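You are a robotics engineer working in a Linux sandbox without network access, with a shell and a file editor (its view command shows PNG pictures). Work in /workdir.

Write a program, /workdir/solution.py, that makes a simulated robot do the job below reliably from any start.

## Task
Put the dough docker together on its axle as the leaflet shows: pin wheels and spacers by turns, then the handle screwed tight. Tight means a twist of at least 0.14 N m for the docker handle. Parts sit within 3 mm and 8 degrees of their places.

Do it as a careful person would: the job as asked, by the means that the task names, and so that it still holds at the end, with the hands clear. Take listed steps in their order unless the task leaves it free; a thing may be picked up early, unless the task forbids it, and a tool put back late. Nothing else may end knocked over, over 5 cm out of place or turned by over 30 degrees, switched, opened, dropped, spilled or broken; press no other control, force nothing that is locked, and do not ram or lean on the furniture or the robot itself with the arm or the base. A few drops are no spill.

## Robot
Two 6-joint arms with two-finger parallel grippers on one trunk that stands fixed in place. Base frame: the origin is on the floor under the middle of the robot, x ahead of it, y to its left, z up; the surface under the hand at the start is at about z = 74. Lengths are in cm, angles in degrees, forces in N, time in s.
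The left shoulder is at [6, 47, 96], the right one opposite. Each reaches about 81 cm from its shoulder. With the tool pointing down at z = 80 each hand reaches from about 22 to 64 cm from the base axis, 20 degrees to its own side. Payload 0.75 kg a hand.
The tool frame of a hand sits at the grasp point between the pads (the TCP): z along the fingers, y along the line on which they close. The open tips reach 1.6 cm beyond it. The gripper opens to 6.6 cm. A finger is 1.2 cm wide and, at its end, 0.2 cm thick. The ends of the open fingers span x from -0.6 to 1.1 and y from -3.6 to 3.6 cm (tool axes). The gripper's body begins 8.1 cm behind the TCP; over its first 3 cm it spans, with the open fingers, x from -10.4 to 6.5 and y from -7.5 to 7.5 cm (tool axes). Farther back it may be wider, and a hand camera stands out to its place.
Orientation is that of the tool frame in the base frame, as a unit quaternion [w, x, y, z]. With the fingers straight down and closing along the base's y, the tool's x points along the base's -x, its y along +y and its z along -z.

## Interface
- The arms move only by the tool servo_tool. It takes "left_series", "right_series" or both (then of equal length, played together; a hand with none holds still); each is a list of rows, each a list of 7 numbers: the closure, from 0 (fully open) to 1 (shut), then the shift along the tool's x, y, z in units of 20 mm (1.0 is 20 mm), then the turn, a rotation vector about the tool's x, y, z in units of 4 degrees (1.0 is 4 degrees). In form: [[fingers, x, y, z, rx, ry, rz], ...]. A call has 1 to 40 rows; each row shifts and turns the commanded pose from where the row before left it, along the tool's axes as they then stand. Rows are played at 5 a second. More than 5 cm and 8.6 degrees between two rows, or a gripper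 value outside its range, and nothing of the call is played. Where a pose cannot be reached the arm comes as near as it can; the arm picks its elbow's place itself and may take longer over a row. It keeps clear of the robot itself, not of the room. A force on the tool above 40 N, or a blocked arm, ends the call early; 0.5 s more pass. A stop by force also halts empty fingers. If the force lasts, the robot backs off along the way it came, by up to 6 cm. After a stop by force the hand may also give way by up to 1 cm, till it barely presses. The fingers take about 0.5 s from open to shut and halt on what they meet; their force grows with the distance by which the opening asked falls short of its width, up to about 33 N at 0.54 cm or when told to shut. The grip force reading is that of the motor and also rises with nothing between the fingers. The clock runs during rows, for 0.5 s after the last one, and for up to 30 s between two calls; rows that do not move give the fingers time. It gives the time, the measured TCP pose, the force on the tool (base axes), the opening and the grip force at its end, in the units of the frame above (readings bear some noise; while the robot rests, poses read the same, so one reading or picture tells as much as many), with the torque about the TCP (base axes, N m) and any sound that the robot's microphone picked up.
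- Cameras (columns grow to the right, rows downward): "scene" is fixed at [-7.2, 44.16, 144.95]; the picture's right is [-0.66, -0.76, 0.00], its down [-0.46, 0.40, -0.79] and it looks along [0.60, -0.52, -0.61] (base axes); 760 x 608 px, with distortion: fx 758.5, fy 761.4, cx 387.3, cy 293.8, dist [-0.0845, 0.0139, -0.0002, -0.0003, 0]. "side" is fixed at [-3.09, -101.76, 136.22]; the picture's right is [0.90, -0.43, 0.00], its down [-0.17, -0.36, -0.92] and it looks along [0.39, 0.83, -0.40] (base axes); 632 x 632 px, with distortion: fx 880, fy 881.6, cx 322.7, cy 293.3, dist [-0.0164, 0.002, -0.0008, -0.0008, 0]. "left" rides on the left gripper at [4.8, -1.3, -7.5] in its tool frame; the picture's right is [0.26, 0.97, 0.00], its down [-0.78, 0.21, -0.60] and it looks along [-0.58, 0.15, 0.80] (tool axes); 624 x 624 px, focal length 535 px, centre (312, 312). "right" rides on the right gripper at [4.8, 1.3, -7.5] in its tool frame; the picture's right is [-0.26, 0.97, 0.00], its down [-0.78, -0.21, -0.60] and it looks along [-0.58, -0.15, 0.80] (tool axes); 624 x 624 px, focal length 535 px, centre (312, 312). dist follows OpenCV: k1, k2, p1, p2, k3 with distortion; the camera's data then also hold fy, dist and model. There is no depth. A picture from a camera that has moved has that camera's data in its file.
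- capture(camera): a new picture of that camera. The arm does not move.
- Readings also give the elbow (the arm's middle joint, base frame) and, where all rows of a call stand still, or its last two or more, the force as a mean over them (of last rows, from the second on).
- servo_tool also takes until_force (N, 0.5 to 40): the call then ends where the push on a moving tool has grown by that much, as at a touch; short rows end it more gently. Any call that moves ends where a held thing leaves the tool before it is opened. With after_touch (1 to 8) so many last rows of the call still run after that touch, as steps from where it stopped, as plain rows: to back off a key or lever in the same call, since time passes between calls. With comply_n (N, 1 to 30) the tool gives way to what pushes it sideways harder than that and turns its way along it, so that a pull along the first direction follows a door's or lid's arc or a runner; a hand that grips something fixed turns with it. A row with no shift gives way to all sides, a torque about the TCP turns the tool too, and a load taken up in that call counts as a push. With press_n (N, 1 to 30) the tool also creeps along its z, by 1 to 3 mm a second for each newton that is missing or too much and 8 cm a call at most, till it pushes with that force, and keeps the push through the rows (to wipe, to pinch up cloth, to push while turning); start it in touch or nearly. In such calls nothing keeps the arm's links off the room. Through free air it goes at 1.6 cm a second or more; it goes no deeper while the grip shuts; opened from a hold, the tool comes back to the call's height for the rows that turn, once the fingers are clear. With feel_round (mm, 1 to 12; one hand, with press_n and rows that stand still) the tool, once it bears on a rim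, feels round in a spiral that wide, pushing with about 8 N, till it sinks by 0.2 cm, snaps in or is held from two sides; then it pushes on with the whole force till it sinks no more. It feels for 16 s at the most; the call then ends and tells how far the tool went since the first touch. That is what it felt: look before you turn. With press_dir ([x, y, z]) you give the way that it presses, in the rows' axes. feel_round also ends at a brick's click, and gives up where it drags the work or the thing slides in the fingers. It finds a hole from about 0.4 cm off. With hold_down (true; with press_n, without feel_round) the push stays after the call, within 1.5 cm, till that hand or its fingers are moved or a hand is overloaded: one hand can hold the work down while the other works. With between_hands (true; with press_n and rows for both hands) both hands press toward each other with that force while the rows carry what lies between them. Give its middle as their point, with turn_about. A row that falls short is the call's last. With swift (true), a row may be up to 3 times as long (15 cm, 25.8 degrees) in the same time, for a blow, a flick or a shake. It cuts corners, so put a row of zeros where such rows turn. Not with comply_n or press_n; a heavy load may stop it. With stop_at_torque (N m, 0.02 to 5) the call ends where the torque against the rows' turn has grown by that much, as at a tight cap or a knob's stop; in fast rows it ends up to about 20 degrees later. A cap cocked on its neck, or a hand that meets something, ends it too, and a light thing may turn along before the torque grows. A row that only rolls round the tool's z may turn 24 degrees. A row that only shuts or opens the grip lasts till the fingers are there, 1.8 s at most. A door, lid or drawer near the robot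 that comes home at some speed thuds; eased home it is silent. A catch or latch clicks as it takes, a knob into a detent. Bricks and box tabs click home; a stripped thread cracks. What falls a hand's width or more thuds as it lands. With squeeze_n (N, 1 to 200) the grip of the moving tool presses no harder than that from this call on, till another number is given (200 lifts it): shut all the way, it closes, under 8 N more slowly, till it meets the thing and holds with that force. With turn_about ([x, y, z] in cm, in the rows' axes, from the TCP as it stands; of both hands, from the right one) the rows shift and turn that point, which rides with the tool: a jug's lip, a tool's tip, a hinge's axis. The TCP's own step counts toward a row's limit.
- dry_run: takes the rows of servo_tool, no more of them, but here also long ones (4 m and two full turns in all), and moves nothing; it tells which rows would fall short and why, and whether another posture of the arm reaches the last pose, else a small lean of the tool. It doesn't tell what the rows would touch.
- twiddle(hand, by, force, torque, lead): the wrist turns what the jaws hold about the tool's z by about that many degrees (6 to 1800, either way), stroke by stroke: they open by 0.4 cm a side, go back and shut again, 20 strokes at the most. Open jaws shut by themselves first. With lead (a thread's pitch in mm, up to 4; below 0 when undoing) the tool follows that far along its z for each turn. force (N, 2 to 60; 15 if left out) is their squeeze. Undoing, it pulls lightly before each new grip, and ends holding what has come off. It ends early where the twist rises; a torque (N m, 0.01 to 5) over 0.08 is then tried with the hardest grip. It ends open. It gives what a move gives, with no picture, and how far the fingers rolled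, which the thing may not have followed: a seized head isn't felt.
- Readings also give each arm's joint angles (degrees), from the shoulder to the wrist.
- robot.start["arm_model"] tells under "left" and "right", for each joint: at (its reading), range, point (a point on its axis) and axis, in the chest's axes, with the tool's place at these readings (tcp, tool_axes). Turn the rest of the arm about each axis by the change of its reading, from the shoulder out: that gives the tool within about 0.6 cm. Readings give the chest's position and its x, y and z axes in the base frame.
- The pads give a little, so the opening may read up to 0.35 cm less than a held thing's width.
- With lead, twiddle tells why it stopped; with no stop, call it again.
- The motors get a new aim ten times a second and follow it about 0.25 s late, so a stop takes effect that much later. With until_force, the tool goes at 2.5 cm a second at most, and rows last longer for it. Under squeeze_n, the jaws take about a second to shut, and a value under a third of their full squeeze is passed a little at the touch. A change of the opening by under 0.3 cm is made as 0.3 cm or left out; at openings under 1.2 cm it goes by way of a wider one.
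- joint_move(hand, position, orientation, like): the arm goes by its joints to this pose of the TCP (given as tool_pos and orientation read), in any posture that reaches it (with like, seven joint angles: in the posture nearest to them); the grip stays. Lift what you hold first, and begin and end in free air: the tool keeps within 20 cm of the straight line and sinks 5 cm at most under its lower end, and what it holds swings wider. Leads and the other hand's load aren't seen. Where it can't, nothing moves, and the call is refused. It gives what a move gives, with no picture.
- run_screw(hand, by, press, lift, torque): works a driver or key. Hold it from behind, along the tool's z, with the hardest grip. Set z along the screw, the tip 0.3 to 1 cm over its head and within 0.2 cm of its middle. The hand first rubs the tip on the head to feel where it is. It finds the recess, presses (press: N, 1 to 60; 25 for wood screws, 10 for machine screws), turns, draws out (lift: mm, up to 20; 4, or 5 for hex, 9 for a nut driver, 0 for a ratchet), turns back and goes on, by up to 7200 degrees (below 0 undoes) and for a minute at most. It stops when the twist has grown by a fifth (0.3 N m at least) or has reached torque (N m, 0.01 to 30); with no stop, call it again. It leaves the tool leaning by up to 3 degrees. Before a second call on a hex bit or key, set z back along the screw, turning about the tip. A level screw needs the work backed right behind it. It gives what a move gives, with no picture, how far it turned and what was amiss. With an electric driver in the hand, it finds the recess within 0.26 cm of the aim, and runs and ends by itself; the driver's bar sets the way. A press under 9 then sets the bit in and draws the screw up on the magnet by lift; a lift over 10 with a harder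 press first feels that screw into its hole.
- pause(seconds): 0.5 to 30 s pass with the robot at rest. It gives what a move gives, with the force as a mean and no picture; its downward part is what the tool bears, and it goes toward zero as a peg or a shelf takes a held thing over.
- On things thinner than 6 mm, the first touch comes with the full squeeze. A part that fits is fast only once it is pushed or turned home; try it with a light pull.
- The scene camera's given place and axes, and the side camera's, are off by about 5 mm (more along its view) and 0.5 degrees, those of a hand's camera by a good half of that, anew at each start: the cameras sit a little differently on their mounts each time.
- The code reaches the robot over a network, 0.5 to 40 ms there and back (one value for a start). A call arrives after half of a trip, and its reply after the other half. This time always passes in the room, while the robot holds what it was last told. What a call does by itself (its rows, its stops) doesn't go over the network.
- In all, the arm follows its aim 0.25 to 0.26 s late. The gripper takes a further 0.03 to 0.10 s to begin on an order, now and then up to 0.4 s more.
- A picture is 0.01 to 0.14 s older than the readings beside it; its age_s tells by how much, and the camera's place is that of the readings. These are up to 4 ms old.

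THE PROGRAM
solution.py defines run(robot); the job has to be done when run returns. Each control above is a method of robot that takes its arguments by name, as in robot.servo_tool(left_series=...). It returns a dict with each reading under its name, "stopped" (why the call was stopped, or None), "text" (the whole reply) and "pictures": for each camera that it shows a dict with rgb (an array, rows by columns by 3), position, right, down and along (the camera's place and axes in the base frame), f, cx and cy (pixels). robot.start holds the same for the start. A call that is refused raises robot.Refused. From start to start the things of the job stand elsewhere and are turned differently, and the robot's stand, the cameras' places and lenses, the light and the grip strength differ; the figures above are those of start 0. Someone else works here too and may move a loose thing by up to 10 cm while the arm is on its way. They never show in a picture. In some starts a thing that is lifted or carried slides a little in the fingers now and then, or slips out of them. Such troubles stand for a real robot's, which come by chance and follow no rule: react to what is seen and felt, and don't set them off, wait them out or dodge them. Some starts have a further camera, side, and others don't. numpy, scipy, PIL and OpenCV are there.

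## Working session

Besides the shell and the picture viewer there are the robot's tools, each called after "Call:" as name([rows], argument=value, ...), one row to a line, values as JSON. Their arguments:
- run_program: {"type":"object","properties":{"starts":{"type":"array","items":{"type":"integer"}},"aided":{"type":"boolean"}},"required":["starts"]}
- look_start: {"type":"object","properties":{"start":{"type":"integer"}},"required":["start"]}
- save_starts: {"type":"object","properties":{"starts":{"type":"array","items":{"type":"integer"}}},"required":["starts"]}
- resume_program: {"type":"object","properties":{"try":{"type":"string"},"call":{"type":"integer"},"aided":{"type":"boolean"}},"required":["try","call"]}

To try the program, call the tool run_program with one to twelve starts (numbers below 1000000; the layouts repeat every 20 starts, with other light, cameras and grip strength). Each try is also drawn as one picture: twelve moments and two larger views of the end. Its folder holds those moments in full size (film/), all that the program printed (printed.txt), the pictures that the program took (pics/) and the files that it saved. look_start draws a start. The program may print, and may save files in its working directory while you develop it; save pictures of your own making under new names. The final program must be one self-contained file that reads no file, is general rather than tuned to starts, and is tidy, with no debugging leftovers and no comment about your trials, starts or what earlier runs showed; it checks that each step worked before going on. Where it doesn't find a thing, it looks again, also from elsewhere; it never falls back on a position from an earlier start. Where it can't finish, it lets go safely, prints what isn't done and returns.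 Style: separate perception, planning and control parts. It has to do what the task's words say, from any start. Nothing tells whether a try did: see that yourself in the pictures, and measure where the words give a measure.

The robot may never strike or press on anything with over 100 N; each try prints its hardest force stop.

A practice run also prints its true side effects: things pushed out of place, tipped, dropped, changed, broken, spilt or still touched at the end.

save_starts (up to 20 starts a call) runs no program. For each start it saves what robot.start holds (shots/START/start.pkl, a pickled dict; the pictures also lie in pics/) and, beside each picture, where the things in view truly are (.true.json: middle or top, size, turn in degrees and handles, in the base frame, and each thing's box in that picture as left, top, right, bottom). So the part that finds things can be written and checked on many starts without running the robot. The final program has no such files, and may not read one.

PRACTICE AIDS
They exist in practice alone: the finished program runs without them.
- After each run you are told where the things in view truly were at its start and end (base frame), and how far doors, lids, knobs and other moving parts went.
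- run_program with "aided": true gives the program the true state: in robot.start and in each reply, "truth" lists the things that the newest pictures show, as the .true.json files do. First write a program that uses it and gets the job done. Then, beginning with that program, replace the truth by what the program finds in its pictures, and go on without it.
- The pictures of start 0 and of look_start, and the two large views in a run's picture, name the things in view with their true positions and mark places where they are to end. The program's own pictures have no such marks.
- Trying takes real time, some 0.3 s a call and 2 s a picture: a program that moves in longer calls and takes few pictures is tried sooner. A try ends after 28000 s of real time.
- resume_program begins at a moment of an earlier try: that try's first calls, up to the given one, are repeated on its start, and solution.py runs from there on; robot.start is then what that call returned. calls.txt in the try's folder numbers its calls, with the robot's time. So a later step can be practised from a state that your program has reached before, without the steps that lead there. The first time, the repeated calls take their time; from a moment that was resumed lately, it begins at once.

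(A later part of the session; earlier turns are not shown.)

```bash
cd /workdir && ls -la src dev runs && wc -l src/*.py
```

```text
dev:
total 24332
drwxr-xr-x 3 agent agent    4096 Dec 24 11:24 .
drwxr-xr-x 9 agent agent    4096 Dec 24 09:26 ..
-rw-r--r-- 1 agent agent    2442 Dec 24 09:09 a2.py
-rw-r--r-- 1 agent agent    1229 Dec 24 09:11 a3.py
-rw-r--r-- 1 agent agent     406 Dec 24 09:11 a3b.py
-rw-r--r-- 1 agent agent   75027 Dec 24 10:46 all.py
-rw-r--r-- 1 agent agent    3410 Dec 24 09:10 base.py
-rw-r--r-- 1 agent agent    1091 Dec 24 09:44 c1.py
-rw-r--r-- 1 agent agent     843 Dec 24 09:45 c2.py
-rw-r--r-- 1 agent agent     613 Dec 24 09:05 e1.py
-rw-r--r-- 1 agent agent    1130 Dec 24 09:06 e2.py
-rw-r--r-- 1 agent agent     748 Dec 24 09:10 e3.py
-rw-r--r-- 1 agent agent    1584 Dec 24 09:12 e4.py
-rw-r--r-- 1 agent agent    1540 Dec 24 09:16 f1.py
-rw-r--r-- 1 agent agent    2127 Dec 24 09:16 f2.py
-rw-r--r-- 1 agent agent    1373 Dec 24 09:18 g1.py
-rw-r--r-- 1 agent agent    1325 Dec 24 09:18 g2.py
-rw-r--r-- 1 agent agent    2406 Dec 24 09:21 g3.py
-rw-r--r-- 1 agent agent     546 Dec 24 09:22 g4.py
-rw-r--r-- 1 agent agent     713 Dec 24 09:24 h1.py
-rw-r--r-- 1 agent agent     747 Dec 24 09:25 h2.py
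-rw-r--r-- 1 agent agent    4289 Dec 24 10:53 harness.py
-rw-r--r-- 1 agent agent    1065 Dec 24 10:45 j1.py
-rw-r--r-- 1 agent agent    1255 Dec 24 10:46 j2.py
-rw-r--r-- 1 agent agent    1486 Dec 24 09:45 k1.py
-rw-r--r-- 1 agent agent    1773 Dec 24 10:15 lib.py
-rw-r--r-- 1 agent agent 1217230 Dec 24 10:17 m.png
-rw-r--r-- 1 agent agent 2317579 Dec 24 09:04 m_left0.png
-rw-r--r-- 1 agent agent 2260620 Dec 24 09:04 m_left1.png
-rw-r--r-- 1 agent agent 2416733 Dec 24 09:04 m_right0.png
-rw-r--r-- 1 agent agent 2482470 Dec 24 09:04 m_right1.png
-rw-r--r-- 1 agent agent 2897756 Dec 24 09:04 m_scene0.png
-rw-r--r-- 1 agent agent 2904249 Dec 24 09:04 m_scene1.png
-rw-r--r-- 1 agent agent 2605430 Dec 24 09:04 m_side0.png
-rw-r--r-- 1 agent agent 2547069 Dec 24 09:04 m_side1.png
-rw-r--r-- 1 agent agent     169 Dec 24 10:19 mk.sh
-rw-r--r-- 1 agent agent     651 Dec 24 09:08 mos.py
-rw-r--r-- 1 agent agent    2592 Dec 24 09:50 o1.txt
-rw-r--r-- 1 agent agent    2607 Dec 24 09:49 o2.txt
-rw-r--r-- 1 agent agent  288629 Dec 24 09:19 obs.pkl
-rw-r--r-- 1 agent agent     424 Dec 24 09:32 ov.py
-rw-r--r-- 1 agent agent    1308 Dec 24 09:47 p1.py
-rw-r--r-- 1 agent agent     517 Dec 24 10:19 p2.py
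-rw-r--r-- 1 agent agent     204 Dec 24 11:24 rep.sh
-rw-r--r-- 1 agent agent     731 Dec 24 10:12 s1.py
-rw-r--r-- 1 agent agent    1497 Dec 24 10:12 s2.py
-rw-r--r-- 1 agent agent    1126 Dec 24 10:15 s3.py
-rw-r--r-- 1 agent agent     706 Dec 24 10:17 s4.py
drwxr-xr-x 2 agent agent    4096 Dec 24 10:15 src_v0
-rw-r--r-- 1 agent agent    1077 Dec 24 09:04 summ.py
-rw-r--r-- 1 agent agent     737 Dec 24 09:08 truth.py
-rw-r--r-- 1 agent agent    1162 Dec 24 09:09 vis.py
-rw-r--r-- 1 agent agent     407 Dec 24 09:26 x1.py
-rw-r--r-- 1 agent agent     348 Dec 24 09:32 x2.py
-rw-r--r-- 1 agent agent    1235 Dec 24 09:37 x3.py
-rw-r--r-- 1 agent agent    2904 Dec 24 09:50 x4.py
-rw-r--r-- 1 agent agent    2384 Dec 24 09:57 x5.py
-rw-r--r-- 1 agent agent    7954 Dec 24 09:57 x_common.py
-rw-r--r-- 1 agent agent     910 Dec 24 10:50 y1.py
-rw-r--r-- 1 agent agent     955 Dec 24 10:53 yaws.py
-rw-r--r-- 1 agent agent 2659896 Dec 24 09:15 z.png
-rw-r--r-- 1 agent agent     655 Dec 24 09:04 z.py

runs:
total 124
drwxr-xr-x 31 agent agent 4096 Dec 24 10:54 .
drwxr-xr-x  9 agent agent 4096 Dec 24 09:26 ..
drwxr-xr-x  4 agent agent 4096 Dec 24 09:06 002_start0
drwxr-xr-x  4 agent agent 4096 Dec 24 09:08 003_start1
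drwxr-xr-x  4 agent agent 4096 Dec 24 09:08 003_start3
drwxr-xr-x  4 agent agent 4096 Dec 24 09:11 004_start3
drwxr-xr-x  4 agent agent 4096 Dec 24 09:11 004_start7
drwxr-xr-x  4 agent agent 4096 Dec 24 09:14 005_start3
drwxr-xr-x  4 agent agent 4096 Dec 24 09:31 006_start3
drwxr-xr-x  4 agent agent 4096 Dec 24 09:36 007_start2
drwxr-xr-x  4 agent agent 4096 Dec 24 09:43 008_start0
drwxr-xr-x  4 agent agent 4096 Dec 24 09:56 009_start18
drwxr-xr-x  4 agent agent 4096 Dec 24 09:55 009_start9
drwxr-xr-x  4 agent agent 4096 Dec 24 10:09 010_start9
drwxr-xr-x  4 agent agent 4096 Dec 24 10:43 011_start23
drwxr-xr-x  4 agent agent 4096 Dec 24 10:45 011_start24
drwxr-xr-x  4 agent agent 4096 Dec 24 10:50 012_start24
drwxr-xr-x  4 agent agent 4096 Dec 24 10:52 013_start23
drwxr-xr-x  4 agent agent 4096 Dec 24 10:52 013_start24
drwxr-xr-x  4 agent agent 4096 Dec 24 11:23 014_start100
drwxr-xr-x  4 agent agent 4096 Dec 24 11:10 014_start101
drwxr-xr-x  4 agent agent 4096 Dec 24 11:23 014_start102
drwxr-xr-x  4 agent agent 4096 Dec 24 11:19 014_start105
drwxr-xr-x  4 agent agent 4096 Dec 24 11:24 014_start106
drwxr-xr-x  4 agent agent 4096 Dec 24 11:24 014_start107
drwxr-xr-x  4 agent agent 4096 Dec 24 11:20 014_start108
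drwxr-xr-x  4 agent agent 4096 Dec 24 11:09 014_start109
drwxr-xr-x  4 agent agent 4096 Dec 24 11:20 014_start110
drwxr-xr-x  4 agent agent 4096 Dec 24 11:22 014_start111
drwxr-xr-x  4 agent agent 4096 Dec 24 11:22 014_start112
drwxr-xr-x  4 agent agent 4096 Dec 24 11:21 014_start113

src:
total 96
drwxr-xr-x 2 agent agent  4096 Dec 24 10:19 .
drwxr-xr-x 9 agent agent  4096 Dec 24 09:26 ..
-rw-r--r-- 1 agent agent  5316 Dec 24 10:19 a_geometry.py
-rw-r--r-- 1 agent agent  8402 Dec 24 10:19 b_shapes.py
-rw-r--r-- 1 agent agent 11372 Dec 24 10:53 c_outline.py
-rw-r--r-- 1 agent agent  5396 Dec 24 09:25 d_belief.py
-rw-r--r-- 1 agent agent 10832 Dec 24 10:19 e_scene.py
-rw-r--r-- 1 agent agent 11968 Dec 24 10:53 f_planning.py
-rw-r--r-- 1 agent agent  8026 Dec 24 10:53 g_control.py
-rw-r--r-- 1 agent agent 13979 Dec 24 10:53 h_job.py
  156 src/a_geometry.py
  191 src/b_shapes.py
  213 src/c_outline.py
  130 src/d_belief.py
  209 src/e_scene.py
  224 src/f_planning.py
  169 src/g_control.py
  304 src/h_job.py
 1596 total
```

```bash
cd /workdir && cat src/a_geometry.py src/b_shapes.py
```

```text
"""Assembles the dough docker: five pin wheels and four spacers by turns, then the handle.

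The file has five parts: geometry, perception (outline fitting and a filter that learns the arms'
errors), planning (grasp choice and paths), control (arm and gripper motion) and the job itself.
Lengths are in cm and angles in degrees; poses are 4 x 4 matrices.
"""
import collections
import functools
import itertools
from dataclasses import dataclass

import cv2
import numpy as np
from scipy import ndimage
from scipy.spatial import ConvexHull
from scipy.spatial.distance import cdist

# ======================================================================================
# Geometry
# ======================================================================================

UP = np.array([0.0, 0.0, 1.0])
DEG = np.pi / 180
HANDS = ("left", "right")


def norm(v):
    return float(np.linalg.norm(v))


def unit(v):
    v = np.asarray(v, float)
    return v / np.maximum(np.linalg.norm(v, axis=-1, keepdims=True), 1e-12)


def wrap(angle, period=360.0):
    return (angle + period / 2) % period - period / 2


def rotation(vector):
    return cv2.Rodrigues(np.asarray(vector, float) * DEG)[0]


def rotation_vector(matrix):
    matrix = matrix[:3, :3]
    skew = (matrix - matrix.T)[[2, 0, 1], [1, 2, 0]] / 2
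    if np.trace(matrix) > 0:
        return unit(skew) * np.arctan2(norm(skew), (np.trace(matrix) - 1) / 2) / DEG
    return cv2.Rodrigues(np.ascontiguousarray(matrix))[0].ravel() / DEG


def nearest_rotation(matrix):
    u, _, vt = np.linalg.svd(matrix)
    return u @ vt


def quaternion_axes(quaternion):
    w, *axis = quaternion
    return rotation(unit(axis) * 2 * np.arctan2(norm(axis), w) / DEG)


def turn_between(a, b):
    """The shortest rotation vector that takes direction a to direction b."""
    axis = np.cross(a, b)
    return unit(axis) * np.arctan2(norm(axis), np.dot(a, b)) / DEG


def make_pose(position=(0, 0, 0), axes=np.eye(3)):
    pose = np.eye(4)
    pose[:3, :3], pose[:3, 3] = axes, position
    return pose


def upright(position, yaw=0.0):
    return make_pose(position, rotation(UP * yaw))


def inverse(pose):
    return make_pose(-pose[:3, :3].T @ pose[:3, 3], pose[:3, :3].T)


def apply(pose, points):
    return np.asarray(points, float) @ pose[:3, :3].T + pose[:3, 3]


def nudged(pose, shift=(0, 0, 0), turn=(0, 0, 0)):
    """The pose shifted, and turned about its own origin, along the axes of its parent frame."""
    return make_pose(pose[:3, 3] + shift, rotation(turn) @ pose[:3, :3])


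def difference(a, b):
    """The shift and turn (six numbers) that nudge pose b to pose a."""
    return np.r_[a[:3, 3] - b[:3, 3], rotation_vector(a[:3, :3] @ b[:3, :3].T)]


def bearing(vector):
    return float(np.arctan2(vector[1], vector[0]) / DEG)


def lean(pose):
    return norm(turn_between(pose[:3, 2], UP))


def jacobian(function, size, step=1e-3):
    base = function(np.zeros(size))
    return base, np.array([function(d) - base for d in np.eye(size) * step]).T / step


class Chain:
    """Forward and inverse kinematics of one arm, in the terms of its own readings."""

    def __init__(self, model, chest):
        self.used = [i for i, axis in enumerate(model["axis"]) if norm(axis) > 0.5]
        self.zero = np.array(model["at"])[self.used]
        self.limits = np.array(model["range"])[self.used]
        self.points = apply(chest, model["point"])[self.used]
        self.axes = unit(np.array(model["axis"])[self.used] @ chest[:3, :3].T)
        self.tool = chest @ make_pose(model["tcp"], nearest_rotation(np.array(model["tool_axes"]).T))
        self.shoulder = self.points[1]
        self.wrist = apply(inverse(self.tool), self.points[4])
        self.stretch = norm(self.points[2] - self.shoulder) + norm(self.points[4] - self.points[2])

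    def frames(self, joints):
        """The tool's pose, and a point on each joint's axis with the axis' direction."""
        axes, origin = np.eye(3), np.zeros(3)
        points, directions = [], []
        for point, axis, angle in zip(self.points, self.axes, joints - self.zero):
            points.append(axes @ point + origin)
            directions.append(axes @ axis)
            axes = axes @ rotation(axis * angle)
            origin = points[-1] - axes @ point
        return make_pose(origin, axes) @ self.tool, np.array(points), np.array(directions)

    def forward(self, joints):
        return self.frames(joints)[0]

    def slope(self, joints):
        """The tool's pose, and the shift and turn that a degree of each joint gives it."""
        tool, points, directions = self.frames(joints)
        return tool, np.vstack([np.cross(directions, tool[:3, 3] - points).T * DEG, directions.T])

    def solve(self, pose, seed):
        """Joint angles near the seed that reach the pose, or None."""
        if norm(apply(pose, self.wrist) - self.shoulder) > self.stretch:
            return None
        joints = np.array(seed, float)
        for _ in range(30):
            tool, slope = self.slope(joints)
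            error = difference(pose, tool)
            if np.abs(error).max() < 1e-3:
                return joints
            step = np.linalg.solve(slope.T @ slope + 1e-6 * np.eye(6), slope.T @ error)
            joints += step * min(1.0, 20 / np.abs(step).max())
        return None


# ======================================================================================
# Perception: shapes
# ======================================================================================

TABLE_HEIGHT = 74.0
BOARD_HEIGHT = TABLE_HEIGHT + 1.2
COLLAR_RISE = 0.8       # a peg's collar holds its part so far above the board
ROD_LENGTH = 12.6
AXLE_LENGTH = 21.0      # from the table, as it stands in its socket
HANDLE_CAUGHT = 2.9     # the handle's middle above the axle's tip where the thread begins,
HANDLE_HOME = 2.4       # and where it ends
THREAD_PITCH = 0.125
OPENING = 6.6           # of a gripper, at its widest
PAD_MIDDLE = 0.255      # along the tool's x
TIP_REACH = 1.6         # along the tool's z


class Solid:
    """A convex body, given by points on its surface."""

    def __init__(self, points):
        hull = ConvexHull(points)
        self.points = hull.points[hull.vertices]
        self.planes = np.unique(hull.equations.round(5), axis=0)

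    def silhouette(self, eye):
        """The closed line round the body as seen from the eye, running clockwise in a picture."""
        rays = self.points - eye
        along = unit(unit(rays).mean(axis=0))
        right = unit(np.cross(np.eye(3)[np.argmin(np.abs(along))], along))
        flat = rays @ np.c_[right, np.cross(along, right)] / np.maximum(rays @ along, 0.1)[:, None]
        order = cv2.convexHull((1000 * flat).astype(np.float32), returnPoints=False).ravel()
        return self.points[np.r_[order, order[0]]]

    def hides(self, points, eye, margin):
        """Which of the points lie in or behind the body, grown by the margin."""
        at_point = points @ self.planes[:, :3].T + self.planes[:, 3] - margin
        at_eye = self.planes[:, :3] @ eye + self.planes[:, 3] - margin
        crossing = at_point / (at_point - at_eye + 1e-12)
        enter = np.where(at_point > 0, np.where(at_eye > 0, 2.0, crossing), 0.0).max(axis=1)
        leave = np.where((at_point <= 0) & (at_eye > 0), crossing, 1.0).min(axis=1)
        return enter < leave


@dataclass
class Shape:
    """Convex bodies whose silhouettes show in a picture, and further sharp lines on them."""
    solids: list
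    creases: tuple = ()


def ring(radius, z, count=48):
    angles = np.linspace(0, 2 * np.pi, count + 1)
    return np.c_[radius * np.cos(angles), radius * np.sin(angles), np.full(count + 1, z)]


def lathed(profile, count=48):
    return np.vstack([ring(radius, z, count)[1:] for radius, z in profile])


def rectangle(half_x, half_y, z):
    return np.array([[1, 1, 1], [-1, 1, 1], [-1, -1, 1], [1, -1, 1], [1, 1, 1]]) * [half_x, half_y, z]


def block(half_x, half_y, low, high):
    return np.vstack([rectangle(half_x, half_y, low), rectangle(half_x, half_y, high)])


def rounded_block(half, low, high, radius):
    ball = lathed([(np.cos(a), np.sin(a)) for a in np.linspace(-np.pi / 2, np.pi / 2, 9)], 16)
    corners = block(half - radius, half - radius, low + radius, high - radius)
    return (corners[:, None] + radius * ball).reshape(-1, 3)


def wheel_shape():
    pin = lathed([(0.35, 1.55), (0.18, 2.72), (0.11, 2.8)], 12) @ rotation([0, 90, 0]).T
    pins = [Solid(pin @ rotation(UP * yaw).T) for yaw in range(0, 360, 30)]
    hub = Solid(lathed([(1.55, -0.7), (1.6, -0.65), (1.6, 0.65), (1.55, 0.7)]))
    return Shape([hub] + pins, (ring(1.6, 0.65), ring(0.54, 0.7)))


def spacer_shape():
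    body = Solid(lathed([(1.15, -0.5), (1.2, -0.45), (1.2, 0.45), (1.15, 0.5)]))
    return Shape([body], (ring(1.2, 0.45), ring(0.56, 0.5)))


def handle_shape():
    wood, nut = rounded_block(1.3, -2.2, 3.8, 0.45), lathed([(1.2, -3.8), (1.2, -2.2)])
    return Shape([Solid(wood), Solid(nut)])


def axle_shape():
    """The axle, with its origin at the middle of the tip."""
    rod = Solid(lathed([(0.4, -ROD_LENGTH), (0.4, -1.3), (0.385, -0.2), (0.31, 0.0)], 32))
    collar = Solid(lathed([(1.2, -ROD_LENGTH - 0.4), (1.2, -ROD_LENGTH)]))
    grip = Solid(rounded_block(1.3, -ROD_LENGTH - 3.9, -ROD_LENGTH - 0.4, 0.45))
    return Shape([rod, collar, grip], (ring(0.31, 0.0), ring(0.4, -1.35), ring(1.2, -ROD_LENGTH)))


def socket_shape():
    """The axle's stand, with its origin where the axle's tip is."""
    plate, socket, tabs = (top - AXLE_LENGTH for top in (0.55, 4.85, 0.4))
    solids = block(2.57, 2.57, plate, socket), block(3.95, 3.95, -AXLE_LENGTH, plate), block(1.12, 6.15, -AXLE_LENGTH, tabs)
    return Shape([Solid(points) for points in solids], (rectangle(3.95, 3.95, plate), rectangle(2.57, 2.57, socket)))


def stand_shape():
    socket, axle = socket_shape(), axle_shape()
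    return Shape(socket.solids + axle.solids, socket.creases + axle.creases)


def finger_corners(side, width, back):
    """A finger's cross-section so far behind its end, in the tool's axes: two inner, two outer corners."""
    inner, outer = width / 2 + 0.096 * back, width / 2 + 0.231 + 0.416 * back
    return np.array([[PAD_MIDDLE + sign * (0.493 + spread * back), side * y, TIP_REACH - back]
                     for y, spread in ((inner, 0.351), (outer, 0.208)) for sign in (1, -1)])


def finger_solids(width):
    return [Solid(np.vstack([finger_corners(side, width, back) for back in (0, 7.5)])) for side in (-1, 1)]


def finger_edges(width):
    """The edges of the fingers that stand out against the background in the hand's own camera."""
    lines = []
    for side in (-1, 1):
        end, root = finger_corners(side, width, 0), finger_corners(side, width, 3.5)
        lines += [np.array(line) for line in (end[:2], (end[1], root[1]), (end[2], root[2]))]
    return Shape([], tuple(lines))


def is_white(hue, saturation, value):
    return (saturation < 0.33) & (value > 110)


def is_red(hue, saturation, value):
    return (np.abs(wrap(hue - 3)) < 15) & (saturation > 0.4) & (value > 25)


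def is_wood(hue, saturation, value):
    return (np.abs(hue - 32) < 13) & (saturation > 0.35) & (value > 40)


@dataclass(frozen=True)
class Grip:
    """A way to hold a part: the turn and the height of the line between the pads, and the tips' reach beyond it."""
    turn: float
    height: float
    depth: float


@dataclass(eq=False)
class Kind:
    name: str
    shape: Shape
    bulk: Solid         # a plain body for what it hides
    period: float       # the least turn that leaves it looking the same; 0 for a round thing
    colour: object      # tells whether hue, saturation and value are those of its patch
    patch: np.ndarray
    radius: float = 0.0  # of the cylinder that encloses it
    half: float = 0.0   # from its origin down to its foot
    width: float = 0.0  # between the shut fingers
    grips: tuple = ()   # the best one first
    pitch: float = 0.0  # the best angle between its axis and the fingers

    def rests(self, toppled):
        """The poses in which it is looked for, over the room's origin."""
        ground = TABLE_HEIGHT if self is STAND else BOARD_HEIGHT
        if not toppled:
            return [upright(UP * (ground + self.half), yaw) for yaw in np.arange(0, self.period or 1, 10)]
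        if self is WHEEL:
            return [nudged(pose, turn=rotation(UP * way) @ [22, 0, 0])
                    for pose in self.rests(False) for way in range(0, 360, 45)]
        return [make_pose(UP * (ground + 0.5), rotation(UP * way) @ rotation([0, 90, 0])) for way in range(0, 360, 10)]


WHEEL = Kind("pin wheel", wheel_shape(), Solid(lathed([(1.6, -0.7), (2.8, -0.1), (2.8, 0.1), (1.6, 0.7)], 12)),
             30, is_white, ring(1.1, 0.7, 6)[1:], radius=2.8, half=0.7, width=5.45,
             grips=(Grip(15, 0, 1.1), Grip(0, 0, 0.7), Grip(0, 0, 0.4)), pitch=30)
SPACER = Kind("spacer", spacer_shape(), Solid(lathed([(1.2, -0.5), (1.2, 0.5)], 16)),
              0, is_red, ring(0.85, 0.3, 6)[1:], radius=1.2, half=0.5, width=2.35,
              grips=(Grip(0, 0, 0.7), Grip(0, 0, 0.25)), pitch=25)
HANDLE = Kind("handle", handle_shape(), Solid(block(1.3, 1.3, -3.8, 3.8)),
              90, is_wood, np.outer(np.linspace(-1, 3, 6), UP), radius=1.65, half=3.8, width=2.55,
              grips=(Grip(0, 2.0, 1.1),), pitch=15)
AXLE = Kind("axle", axle_shape(), Solid(lathed([(0.42, -ROD_LENGTH), (0.42, 0)], 8)), 0, is_wood, np.zeros((0, 3)))
STAND = Kind("axle's stand", stand_shape(), socket_shape().solids[0],
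             180, is_wood, ring(0.4, -ROD_LENGTH - 3.2, 6)[1:], radius=4.5, half=AXLE_LENGTH)
ORDER = (WHEEL, SPACER) * 4 + (WHEEL, HANDLE)
```

```bash
cd /workdir && cat src/h_job.py
```

```text
# ======================================================================================
# The job
# ======================================================================================


class Worker:
    """The skills of one arm with its camera. Each checks its own outcome and raises Trouble if it is wrong."""
    SQUEEZE = 20            # N
    HARDEST_SQUEEZE = 200
    TIGHT_TWIST = 0.35      # N m beyond the joints' friction: the 0.14 asked for and a margin for the rough reading

    def __init__(self, scene, arm):
        self.scene, self.arm, self.planner = scene, arm, Planner(scene, arm)

    def view(self):
        return self.scene.view(self.arm.name)

    def travel(self, joints):
        path = None if joints is None else self.planner.path(joints)
        if not path:
            raise Trouble("no clear way leads to a place")
        if not self.arm.follow(path, rest=2) or np.abs(joints - self.arm.joints).max() > 8:
            self.feel_load()
            raise Trouble("the arm was held up on its way")

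    def move(self, tool):
        self.travel(self.planner.reach(tool))

    def park(self):
        if np.abs(self.arm.joints - Planner.PARKED).max() > 8:
            self.travel(Planner.PARKED)

    def let_go(self):
        """Opens the fingers and draws them back."""
        self.arm.open()
        self.scene.held = None
        for distance in (Planner.APPROACH, Planner.APPROACH / 2):
            if np.isfinite(strain(self.planner.reach(backed(self.arm.tool, distance)))):
                self.arm.glide(backed(self.arm.tool, distance))
                return

    def feel_load(self):
        part = self.scene.held
        if part and self.arm.width < 0.5:
            self.scene.held = None
            raise Trouble(f"the {part.kind.name} slipped out of the fingers")

    def view_load(self):
        """Finds anew how the held part sits in the fingers, since it may slide in them; returns the view."""
        self.feel_load()
        part, view = self.scene.held, self.view()
        for spread, most in (([0.15, 0.08, 0.15, 2.0, 4.0, 2.0], 30), ([0.5, 0.15, 0.5, 6.0, 16.0, 6.0], 400)):
            part.put(part.local, spread, self.arm.hand)
            if view.sight(part, most):
                return view
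        raise Trouble(f"the {part.kind.name} cannot be made out in the fingers")

    def pick_up(self, part, grasp):
        """Takes a loose part with the tool at the pose grasp in the part's frame."""
        self.move(backed(part.pose @ grasp, Planner.APPROACH))
        if not self.view().sight(part):
            self.scene.loose.remove(part)
            raise Trouble(f"the {part.kind.name} is no longer where it was")
        for distance, within in ((Planner.APPROACH / 2, 0.25), (0.0, 0.12)):
            goal = backed(part.pose @ grasp, distance)
            if not self.arm.glide(goal):
                self.let_go()
                raise Trouble(f"the fingers did not get round the {part.kind.name}")
            self.arm.settle(goal, within=within)
        self.arm.shut(self.SQUEEZE)
        self.scene.loose.remove(part)
        if abs(self.arm.width - part.kind.width) > 0.45:
            self.let_go()
            raise Trouble(f"the fingers missed the {part.kind.name}")
        part.put(inverse(grasp), np.zeros(6), self.arm.hand)
        self.scene.held = part
        self.arm.glide(nudged(self.arm.tool, UP * Planner.LIFT))
        self.view_load()

    def line_up(self):
        """Brings the held part over the axle, looking at both; returns the spin to put it on with."""
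        part = self.scene.held
        choice = self.planner.threading(part.kind, part.local)
        if not choice:
            raise Trouble(f"the {part.kind.name} sits too crookedly in the fingers")
        self.scene.stir()
        seen = False
        for index in range(len(self.planner.lookouts(part, choice.plan))):
            self.move(self.planner.lookouts(part, choice.plan)[-index])
            seen |= self.view_load().sight_axle()
        if not seen:
            raise Trouble("the axle cannot be made out")
        return choice.plan

    def try_threading(self, spin, aim):
        """Lowers the held part gently over the axle's tip; tells whether it went on, and lifts it again if not."""
        part, half = self.scene.held, self.scene.held.kind.half
        mouth = apply(part.local, -UP * half)
        entering = nudged(self.planner.on_axle(part.local, spin, half - 0.2), aim)
        self.arm.glide(nudged(entering, UP * 1.3))
        self.arm.settle(entering, mouth, (0.12, 0.12, 0.35), lift=0.9)
        self.arm.settle(entering, mouth, (0.06, 0.06, 0.15), lift=0.45)
        self.arm.sink(mouth, self.scene.axle.place[2] - 0.85)
        self.view_load()
        foot = apply(inverse(self.scene.axle.pose) @ part.pose, -UP * half)
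        if foot[2] < -0.4 and norm(foot[:2]) < 0.8:
            return True
        self.arm.glide(nudged(self.arm.tool, UP * Planner.HOVER))
        return False

    def mount(self):
        """Puts the held part on the axle and makes sure that it sits there."""
        part = self.scene.held
        for aim in (np.zeros(3), np.zeros(3), *ring(0.17, 0, 5)[1:]):
            spin = self.line_up()
            if self.try_threading(spin, aim):
                break
        else:
            raise Trouble(f"the {part.kind.name} does not go on the axle")
        if part.kind is not HANDLE:
            self.arm.glide(self.planner.on_axle(part.local, spin, self.planner.release_height(part, spin)))
        spin = bearing((inverse(self.scene.axle.pose) @ part.pose)[:, 0])
        self.let_go()
        self.scene.stir()
        if not self.view().sight_seated(part.kind, spin):
            raise Trouble(f"the {part.kind.name} does not show in its seat")

    def swing(self, hold, start, end, height, **options):
        """Takes the tool round the axle from one spin to another; tells whether nothing stopped it."""
        spins = np.linspace(start, end, int(abs(end - start) / 7.2) + 2)[1:]
        return self.arm.follow([self.arm.posture_for(self.planner.on_axle(hold, spin, height)) for spin in spins], rest=0, **options)

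    def spin_of(self, hold):
        return bearing((inverse(self.scene.axle.pose) @ self.arm.tool @ hold)[:, 0])

    def tighten(self, hold, friction):
        """Turns on in small steps; tells whether the twist got high enough before the stroke's end."""
        for _ in range(40):
            spin = self.spin_of(hold)
            if self.arm.torque[2] - friction > self.TIGHT_TWIST:
                return True
            if spin < -Planner.STROKE / 2 - 3 or abs(self.arm.width - HANDLE.width) > 0.45:
                break
            now, then = (self.arm.posture_for(self.planner.on_axle(hold, at, HANDLE_HOME)) for at in (spin, spin - 2.5))
            self.arm.step([(then - now) / 2] * 2)
        return False

    def screw(self, hold):
        """Screws the handle down stroke by stroke till it is tight."""
        handle, stroke = self.scene.stack[-1], Planner.STROKE
        height = np.clip(handle.local[2, 3], HANDLE_HOME, HANDLE_CAUGHT)
        start = wrap(bearing(handle.local[:, 0]) - heading_of(inverse(hold)), stroke)
        self.move(backed(self.planner.on_axle(hold, start, height), Planner.APPROACH))
        self.view().sight(handle)
        self.arm.glide(self.planner.on_axle(hold, start, height))
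        friction, tight = [], False
        for _ in range(26):
            self.arm.settle(self.planner.on_axle(hold, start, height), within=0.25, tries=2)
            self.arm.shut(self.HARDEST_SQUEEZE)
            if abs(self.arm.width - HANDLE.width) > 0.45:
                break
            height = max(height - THREAD_PITCH * (start + stroke / 2) / 360, HANDLE_HOME)
            free = self.swing(hold, start, -stroke / 2, height - 0.15, stop_at_torque=0.1)
            usual = np.median(friction) if friction else 0.1
            if free and (len(friction) < 3 or self.arm.torque[2] < usual + 0.1):
                friction.append(self.arm.torque[2])
            elif tight := self.tighten(hold, usual):
                break
            end = self.spin_of(hold)
            start = end + stroke
            self.arm.open(5.5)
            self.swing(hold, end, start, height)
        spin = self.spin_of(hold) + heading_of(inverse(hold))
        self.let_go()
        handle.put(upright(UP * height, spin), [0.1, 0.1, 0.3, 1.0, 1.0, 5.0], self.scene.axle)
        self.scene.stir()
        view = self.view()
        if not (view.sight(handle) and tight):
            raise Trouble("the handle did not get tight")
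        view.sight_axle()
        if abs(handle.local[2, 3] - HANDLE_HOME) > 0.3:
            raise Trouble("the handle is tight but not down")


class Job:
    """Puts the parts on in their order, each with the arm that is better placed, and makes up for mishaps."""
    TRIES = 6       # for each step

    def __init__(self, robot):
        belief = Belief()
        arms = {name: Arm(robot, name, belief) for name in HANDS}
        arms["left"].other, arms["right"].other = arms["right"], arms["left"]
        self.scene = Scene(robot, belief, arms)
        self.workers = [Worker(self.scene, arm) for arm in arms.values()]
        self.active, self.tight = self.workers[-1], False

    def assign(self, plan_with):
        """The worker with the cheapest plan, and that plan; the other arm gets out of the way."""
        choices = [(plan_with(worker.planner), worker) for worker in self.workers]
        best = cheapest(Choice(choice.cost + 0.5 * (worker is not self.active), (worker, choice.plan))
                        for choice, worker in choices if choice)
        if not best:
            raise Trouble("a place is out of both arms' reach")
        if best.plan[0] is not self.active:
            self.active.park()
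            self.active = best.plan[0]
        return best.plan

    def look_at(self, place, distance, pitch=0):
        worker, tool = self.assign(lambda planner: planner.viewpoint(place, distance, pitch))
        worker.move(tool)
        return worker.view()

    def look_from_afar(self):
        for worker in self.workers:
            worker.park()
        for name in self.scene.cameras:
            if name not in HANDS:
                self.scene.view(name).take_stock()

    def sweep(self, kind, near):
        """Looks the table over with the hands' cameras, outward from a place, till no thing of a kind is missing."""
        places = [np.array([x, y, BOARD_HEIGHT]) for x in (32, 46, 60) for y in range(-56, 41, 16)]
        for place in [np.r_[near[:2], BOARD_HEIGHT], *sorted(places, key=lambda place: norm(place[:2] - near[:2]))]:
            if self.scene.missing(kind) <= 0:
                return
            self.look_at(place, 32).take_stock()

    def survey(self):
        """Finds all things, and lets each arm learn its errors from a look at the stand."""
        self.look_from_afar()
        middle = np.array([45.0, -10.0])
        self.sweep(STAND, middle)
        if not self.scene.stand:
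            raise Trouble("the axle was not found")
        for worker in self.workers:
            if choice := worker.planner.viewpoint(self.scene.stand.place - UP * ROD_LENGTH, 30, 15):
                self.active.park()
                self.active = worker
                worker.move(choice.plan)
                worker.view().take_stock()
        for kind in (WHEEL, SPACER, HANDLE):
            mates = [part.place[:2] for part in self.scene.loose if (part.kind is WHEEL) == (kind is WHEEL)]
            self.sweep(kind, np.mean(mates or [middle], axis=0))

    def fetch(self, kind):
        """Has the part of a kind that is easiest to take looked at and picked up; returns the worker who holds it."""
        def easiest(planner):
            picks = [(planner.pick(part), part) for part in self.scene.loose if part.kind is kind]
            return cheapest(Choice(pick.cost, part) for pick, part in picks if pick)
        worker, part = self.assign(easiest)
        if choice := worker.planner.viewpoint(part.place, 21, 15):
            worker.move(choice.plan)
            worker.view().take_stock()
        grasp = worker.planner.pick(part) if part in self.scene.loose else None
        if not grasp:
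            raise Trouble(f"the {kind.name} is no longer where it was")
        worker.pick_up(part, grasp.plan)
        return worker

    def advance(self):
        """Takes the next step."""
        if len(self.scene.stack) < len(ORDER):
            self.fetch(ORDER[len(self.scene.stack)]).mount()
        else:
            worker, hold = self.assign(Planner.screwing)
            worker.screw(hold)
            self.tight = True

    def recover(self):
        """Finds out how things stand after a mishap."""
        if self.scene.held:
            raise Trouble("still holding")
        if len(self.scene.stack) < len(ORDER):
            kind, near = ORDER[len(self.scene.stack)], self.active.arm.tool[:3, 3]
            self.active.let_go()
            if self.scene.missing(kind) > 0:
                self.look_at(apply(self.scene.axle.pose, UP * self.scene.seat(kind)), 20, 25).sight_seated(kind)
            if self.scene.missing(kind) > 0:
                self.look_from_afar()
                self.sweep(kind, near)

    def carry_out(self):
        self.survey()
        mishaps = collections.Counter()
        while not self.tight:
            try:
                self.advance()
            except Trouble as trouble:
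                mishaps[len(self.scene.stack)] += 1
                if mishaps[len(self.scene.stack)] >= self.TRIES:
                    raise
                print(f"Trying again, as {trouble}.")
                self.recover()
        self.active.park()


def run(robot):
    job = Job(robot)
    try:
        job.carry_out()
        print("The dough docker is put together and its handle is tight.")
    except Trouble as trouble:
        print(f"Stopped, as {trouble}.")
```

```bash
cd /workdir && cat src/g_control.py
```

```text
# ======================================================================================
# Control
# ======================================================================================


class Trouble(Exception):
    """A step did not work out."""


class Play:
    """Friction makes a soft joint stand still while its command crosses a band; this tracks and learns the bands."""
    USUAL = np.array([0.42, 1.4, 0.7, 0.25, 0.25, 0.25])

    def __init__(self):
        self.band = self.USUAL.copy()
        self.slack, self.side = np.zeros(6), np.zeros(6)

    def centre(self):
        self.slack, self.side = np.zeros(6), np.zeros(6)

    def lengthen(self, steps):
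        """The commanded steps that make the joints take the wanted ones."""
        slack, commands = self.slack, []
        for step in steps:
            way = np.sign(step) * (np.abs(step) > 0.015)
            extra = way * np.maximum(0.45 * self.band - way * slack, 0)
            slack = np.where(way, way * self.band / 2, slack)
            commands.append(step + extra)
        return commands

    def note(self, commands, moved):
        """Takes in how far the joints have moved under some commanded steps."""
        total, way = np.sum(commands, axis=0), np.zeros(6)
        for command in commands:
            way = np.where(np.abs(command) > 0.015, np.sign(command), way)
        one_way = np.abs(commands).sum(axis=0) < np.abs(total) + 0.05
        followed = (way * moved > 0.06) | ~one_way
        slack = self.slack + total - moved
        turned_back = followed & one_way & (way * self.side < 0) & (np.abs(moved).max() < 6)
        self.band += turned_back * np.clip(0.4 * (way * slack - self.band / 2), -0.2, 0.2)
        self.band = np.clip(self.band, 0.4 * self.USUAL, 1.9 * self.USUAL)
        self.slack = np.where(followed, way * self.band / 2, slack)
        self.side = np.where(followed, way, self.side)


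class Arm:
    """Moves one arm and its gripper. Every move starts from the readings, so errors do not add up."""
    SAG = np.array([0.0, 1.0, 0.3, 0.0, 0.0, 0.0])      # how far the joints hang beyond their commands
    LEEWAY = np.array([0.3, np.inf, 0.55, np.inf, np.inf, 1.5])
    GUARD = 14                                          # N

    def __init__(self, robot, name, belief):
        start = robot.start
        self.robot, self.name, self.other = robot, name, None
        self.chain = Chain(start["arm_model"][name],
                           make_pose(start["chest position"], nearest_rotation(np.array(start["chest axes"]).T)))
        self.hand = Hand(belief, self.chain, self.chain.zero)
        self.play, self.closure = Play(), 0.0
        self.read(start)

    @property
    def joints(self):
        return self.hand.joints

    @property
    def tool(self):
        return self.hand.pose

    def read(self, reply):
        """Takes in a reply; the coarse joint readings are sharpened with the reading of the tool's pose."""
        def reading(key):
            return np.array(reply[f"{self.name}_{key}"], float)
        joints = reading("joint angles")[self.chain.used]
        tool, slope = self.chain.slope(joints)
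        miss = difference(make_pose(reading("tool_pos"), quaternion_axes(reading("orientation"))), tool)
        self.hand.joints = joints + slope.T @ np.linalg.solve(slope @ slope.T + spread_of(0.5, 2.0), miss)
        self.width, self.force, self.torque = float(reading("width")), reading("force"), reading("ft_torque")
        self.reply = reply

    def call(self, control, **arguments):
        try:
            reply = getattr(self.robot, control)(**arguments)
        except self.robot.Refused as refusal:
            raise Trouble(f"the robot refused a move ({refusal})") from refusal
        self.read(reply)
        self.other.read(reply)
        return reply

    def step(self, steps, rest=1, **options):
        """Takes one joint step in each row and then rests for some rows; tells whether nothing stopped it."""
        commands = self.play.lengthen(steps) + [np.zeros(6)] * rest
        before = self.joints
        aims = before + self.play.slack - self.SAG + np.cumsum([np.zeros(6), *commands], axis=0)
        changes = [inverse(a) @ b for a, b in itertools.pairwise(map(self.chain.forward, aims))]
        rows = [np.r_[self.closure, change[:3, 3] / 2, rotation_vector(change) / 4].tolist() for change in changes]
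        if self.call("servo_tool", **{f"{self.name}_series": rows}, **options)["stopped"]:
            self.play.centre()
            return False
        self.play.note(commands, self.joints - before)
        return True

    def follow(self, path, pace=3.0, turn_pace=7.6, **options):
        """Goes through the postures at so many cm and degrees a row; tells whether nothing stopped it."""
        steps = []
        for start, end in itertools.pairwise([self.joints, *path]):
            poses = map(self.chain.forward, np.linspace(start, end, 5))
            quarters = [difference(b, a) for a, b in itertools.pairwise(poses)]
            count = int(4 * max(max(norm(way[:3]) / pace, norm(way[3:]) / turn_pace) for way in quarters)) + 1
            steps += [(end - start) / count] * count
        return all(self.step(steps[first:first + 36], **options) for first in range(0, len(steps), 36))

    def posture_for(self, tool):
        joints = self.hand.joints_for(tool)
        if joints is None:
            raise Trouble("a place is out of reach")
        return joints

    def glide(self, goal, leg=2.6, pace=0.7):
        """Takes the tool along a straight line in short legs; tells whether nothing held it up."""
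        start = self.tool
        way = difference(goal, start)
        legs = int(norm(way[:3]) / leg) + 1
        for done in range(legs):
            poses = [nudged(start, *(way * (done + share) / legs).reshape(2, 3)) for share in (0.5, 1.0)]
            self.follow([self.posture_for(pose) for pose in poses], pace, until_force=self.GUARD)
            if norm(difference(poses[-1], self.tool)[:3]) > 0.9:
                return False
        return True

    def settle(self, goal, point=(0, 0, 0), within=(0.1, 0.1, 0.15), lift=0.0, tries=8):
        """Creeps up on a pose till a point of the tool is so far above its place; tells whether it got there.

        Base and elbow move in jerks, so the last millimetres are left to the shoulder and the wrist.
        """
        posture = self.posture_for(goal)
        wanted = apply(self.chain.forward(posture), point) + UP * lift
        for turn in range(tries + 1):
            tool, points, directions = self.chain.frames(self.joints)
            miss, step = (wanted - apply(tool, point)) / within, posture - self.joints
            step *= np.abs(step) > self.LEEWAY * (1 + 0.15 * turn)
            if turn == tries or (norm(miss) < 1 and not step.any()):
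                break
            slope = (np.cross(directions, apply(tool, point) - points) * DEG / within).T
            for fine in ([3, 4], [1, 3, 4]):
                step[fine] += np.linalg.lstsq(slope[:, fine], miss - slope @ step, rcond=None)[0]
                if norm(miss - slope @ step) < 0.7:
                    break
            self.step([0.85 * step * min(1.0, 3 / np.abs(step).max())], rest=0)
        return norm(miss) < 2

    def sink(self, point, level, push=5.0):
        """Lowers a point of the tool to a level by the shoulder alone, or till it pushes with so many N."""
        unloaded = self.force[2]
        for _ in range(7):
            height = apply(self.tool, point)[2] - level
            if height < 0.12 or self.force[2] - unloaded > push:
                return
            drop_per_degree = -self.chain.slope(self.joints)[1][2, 1]
            self.step([np.eye(6)[1] * min(height, 0.45) / drop_per_degree], rest=0)

    def open(self, width=OPENING):
        self.closure = float(np.clip(1 - width / OPENING, 0, 1))
        self.step([], rest=2)

    def shut(self, squeeze):
        self.closure = 1.0
        self.step([], rest=4, squeeze_n=squeeze)
```

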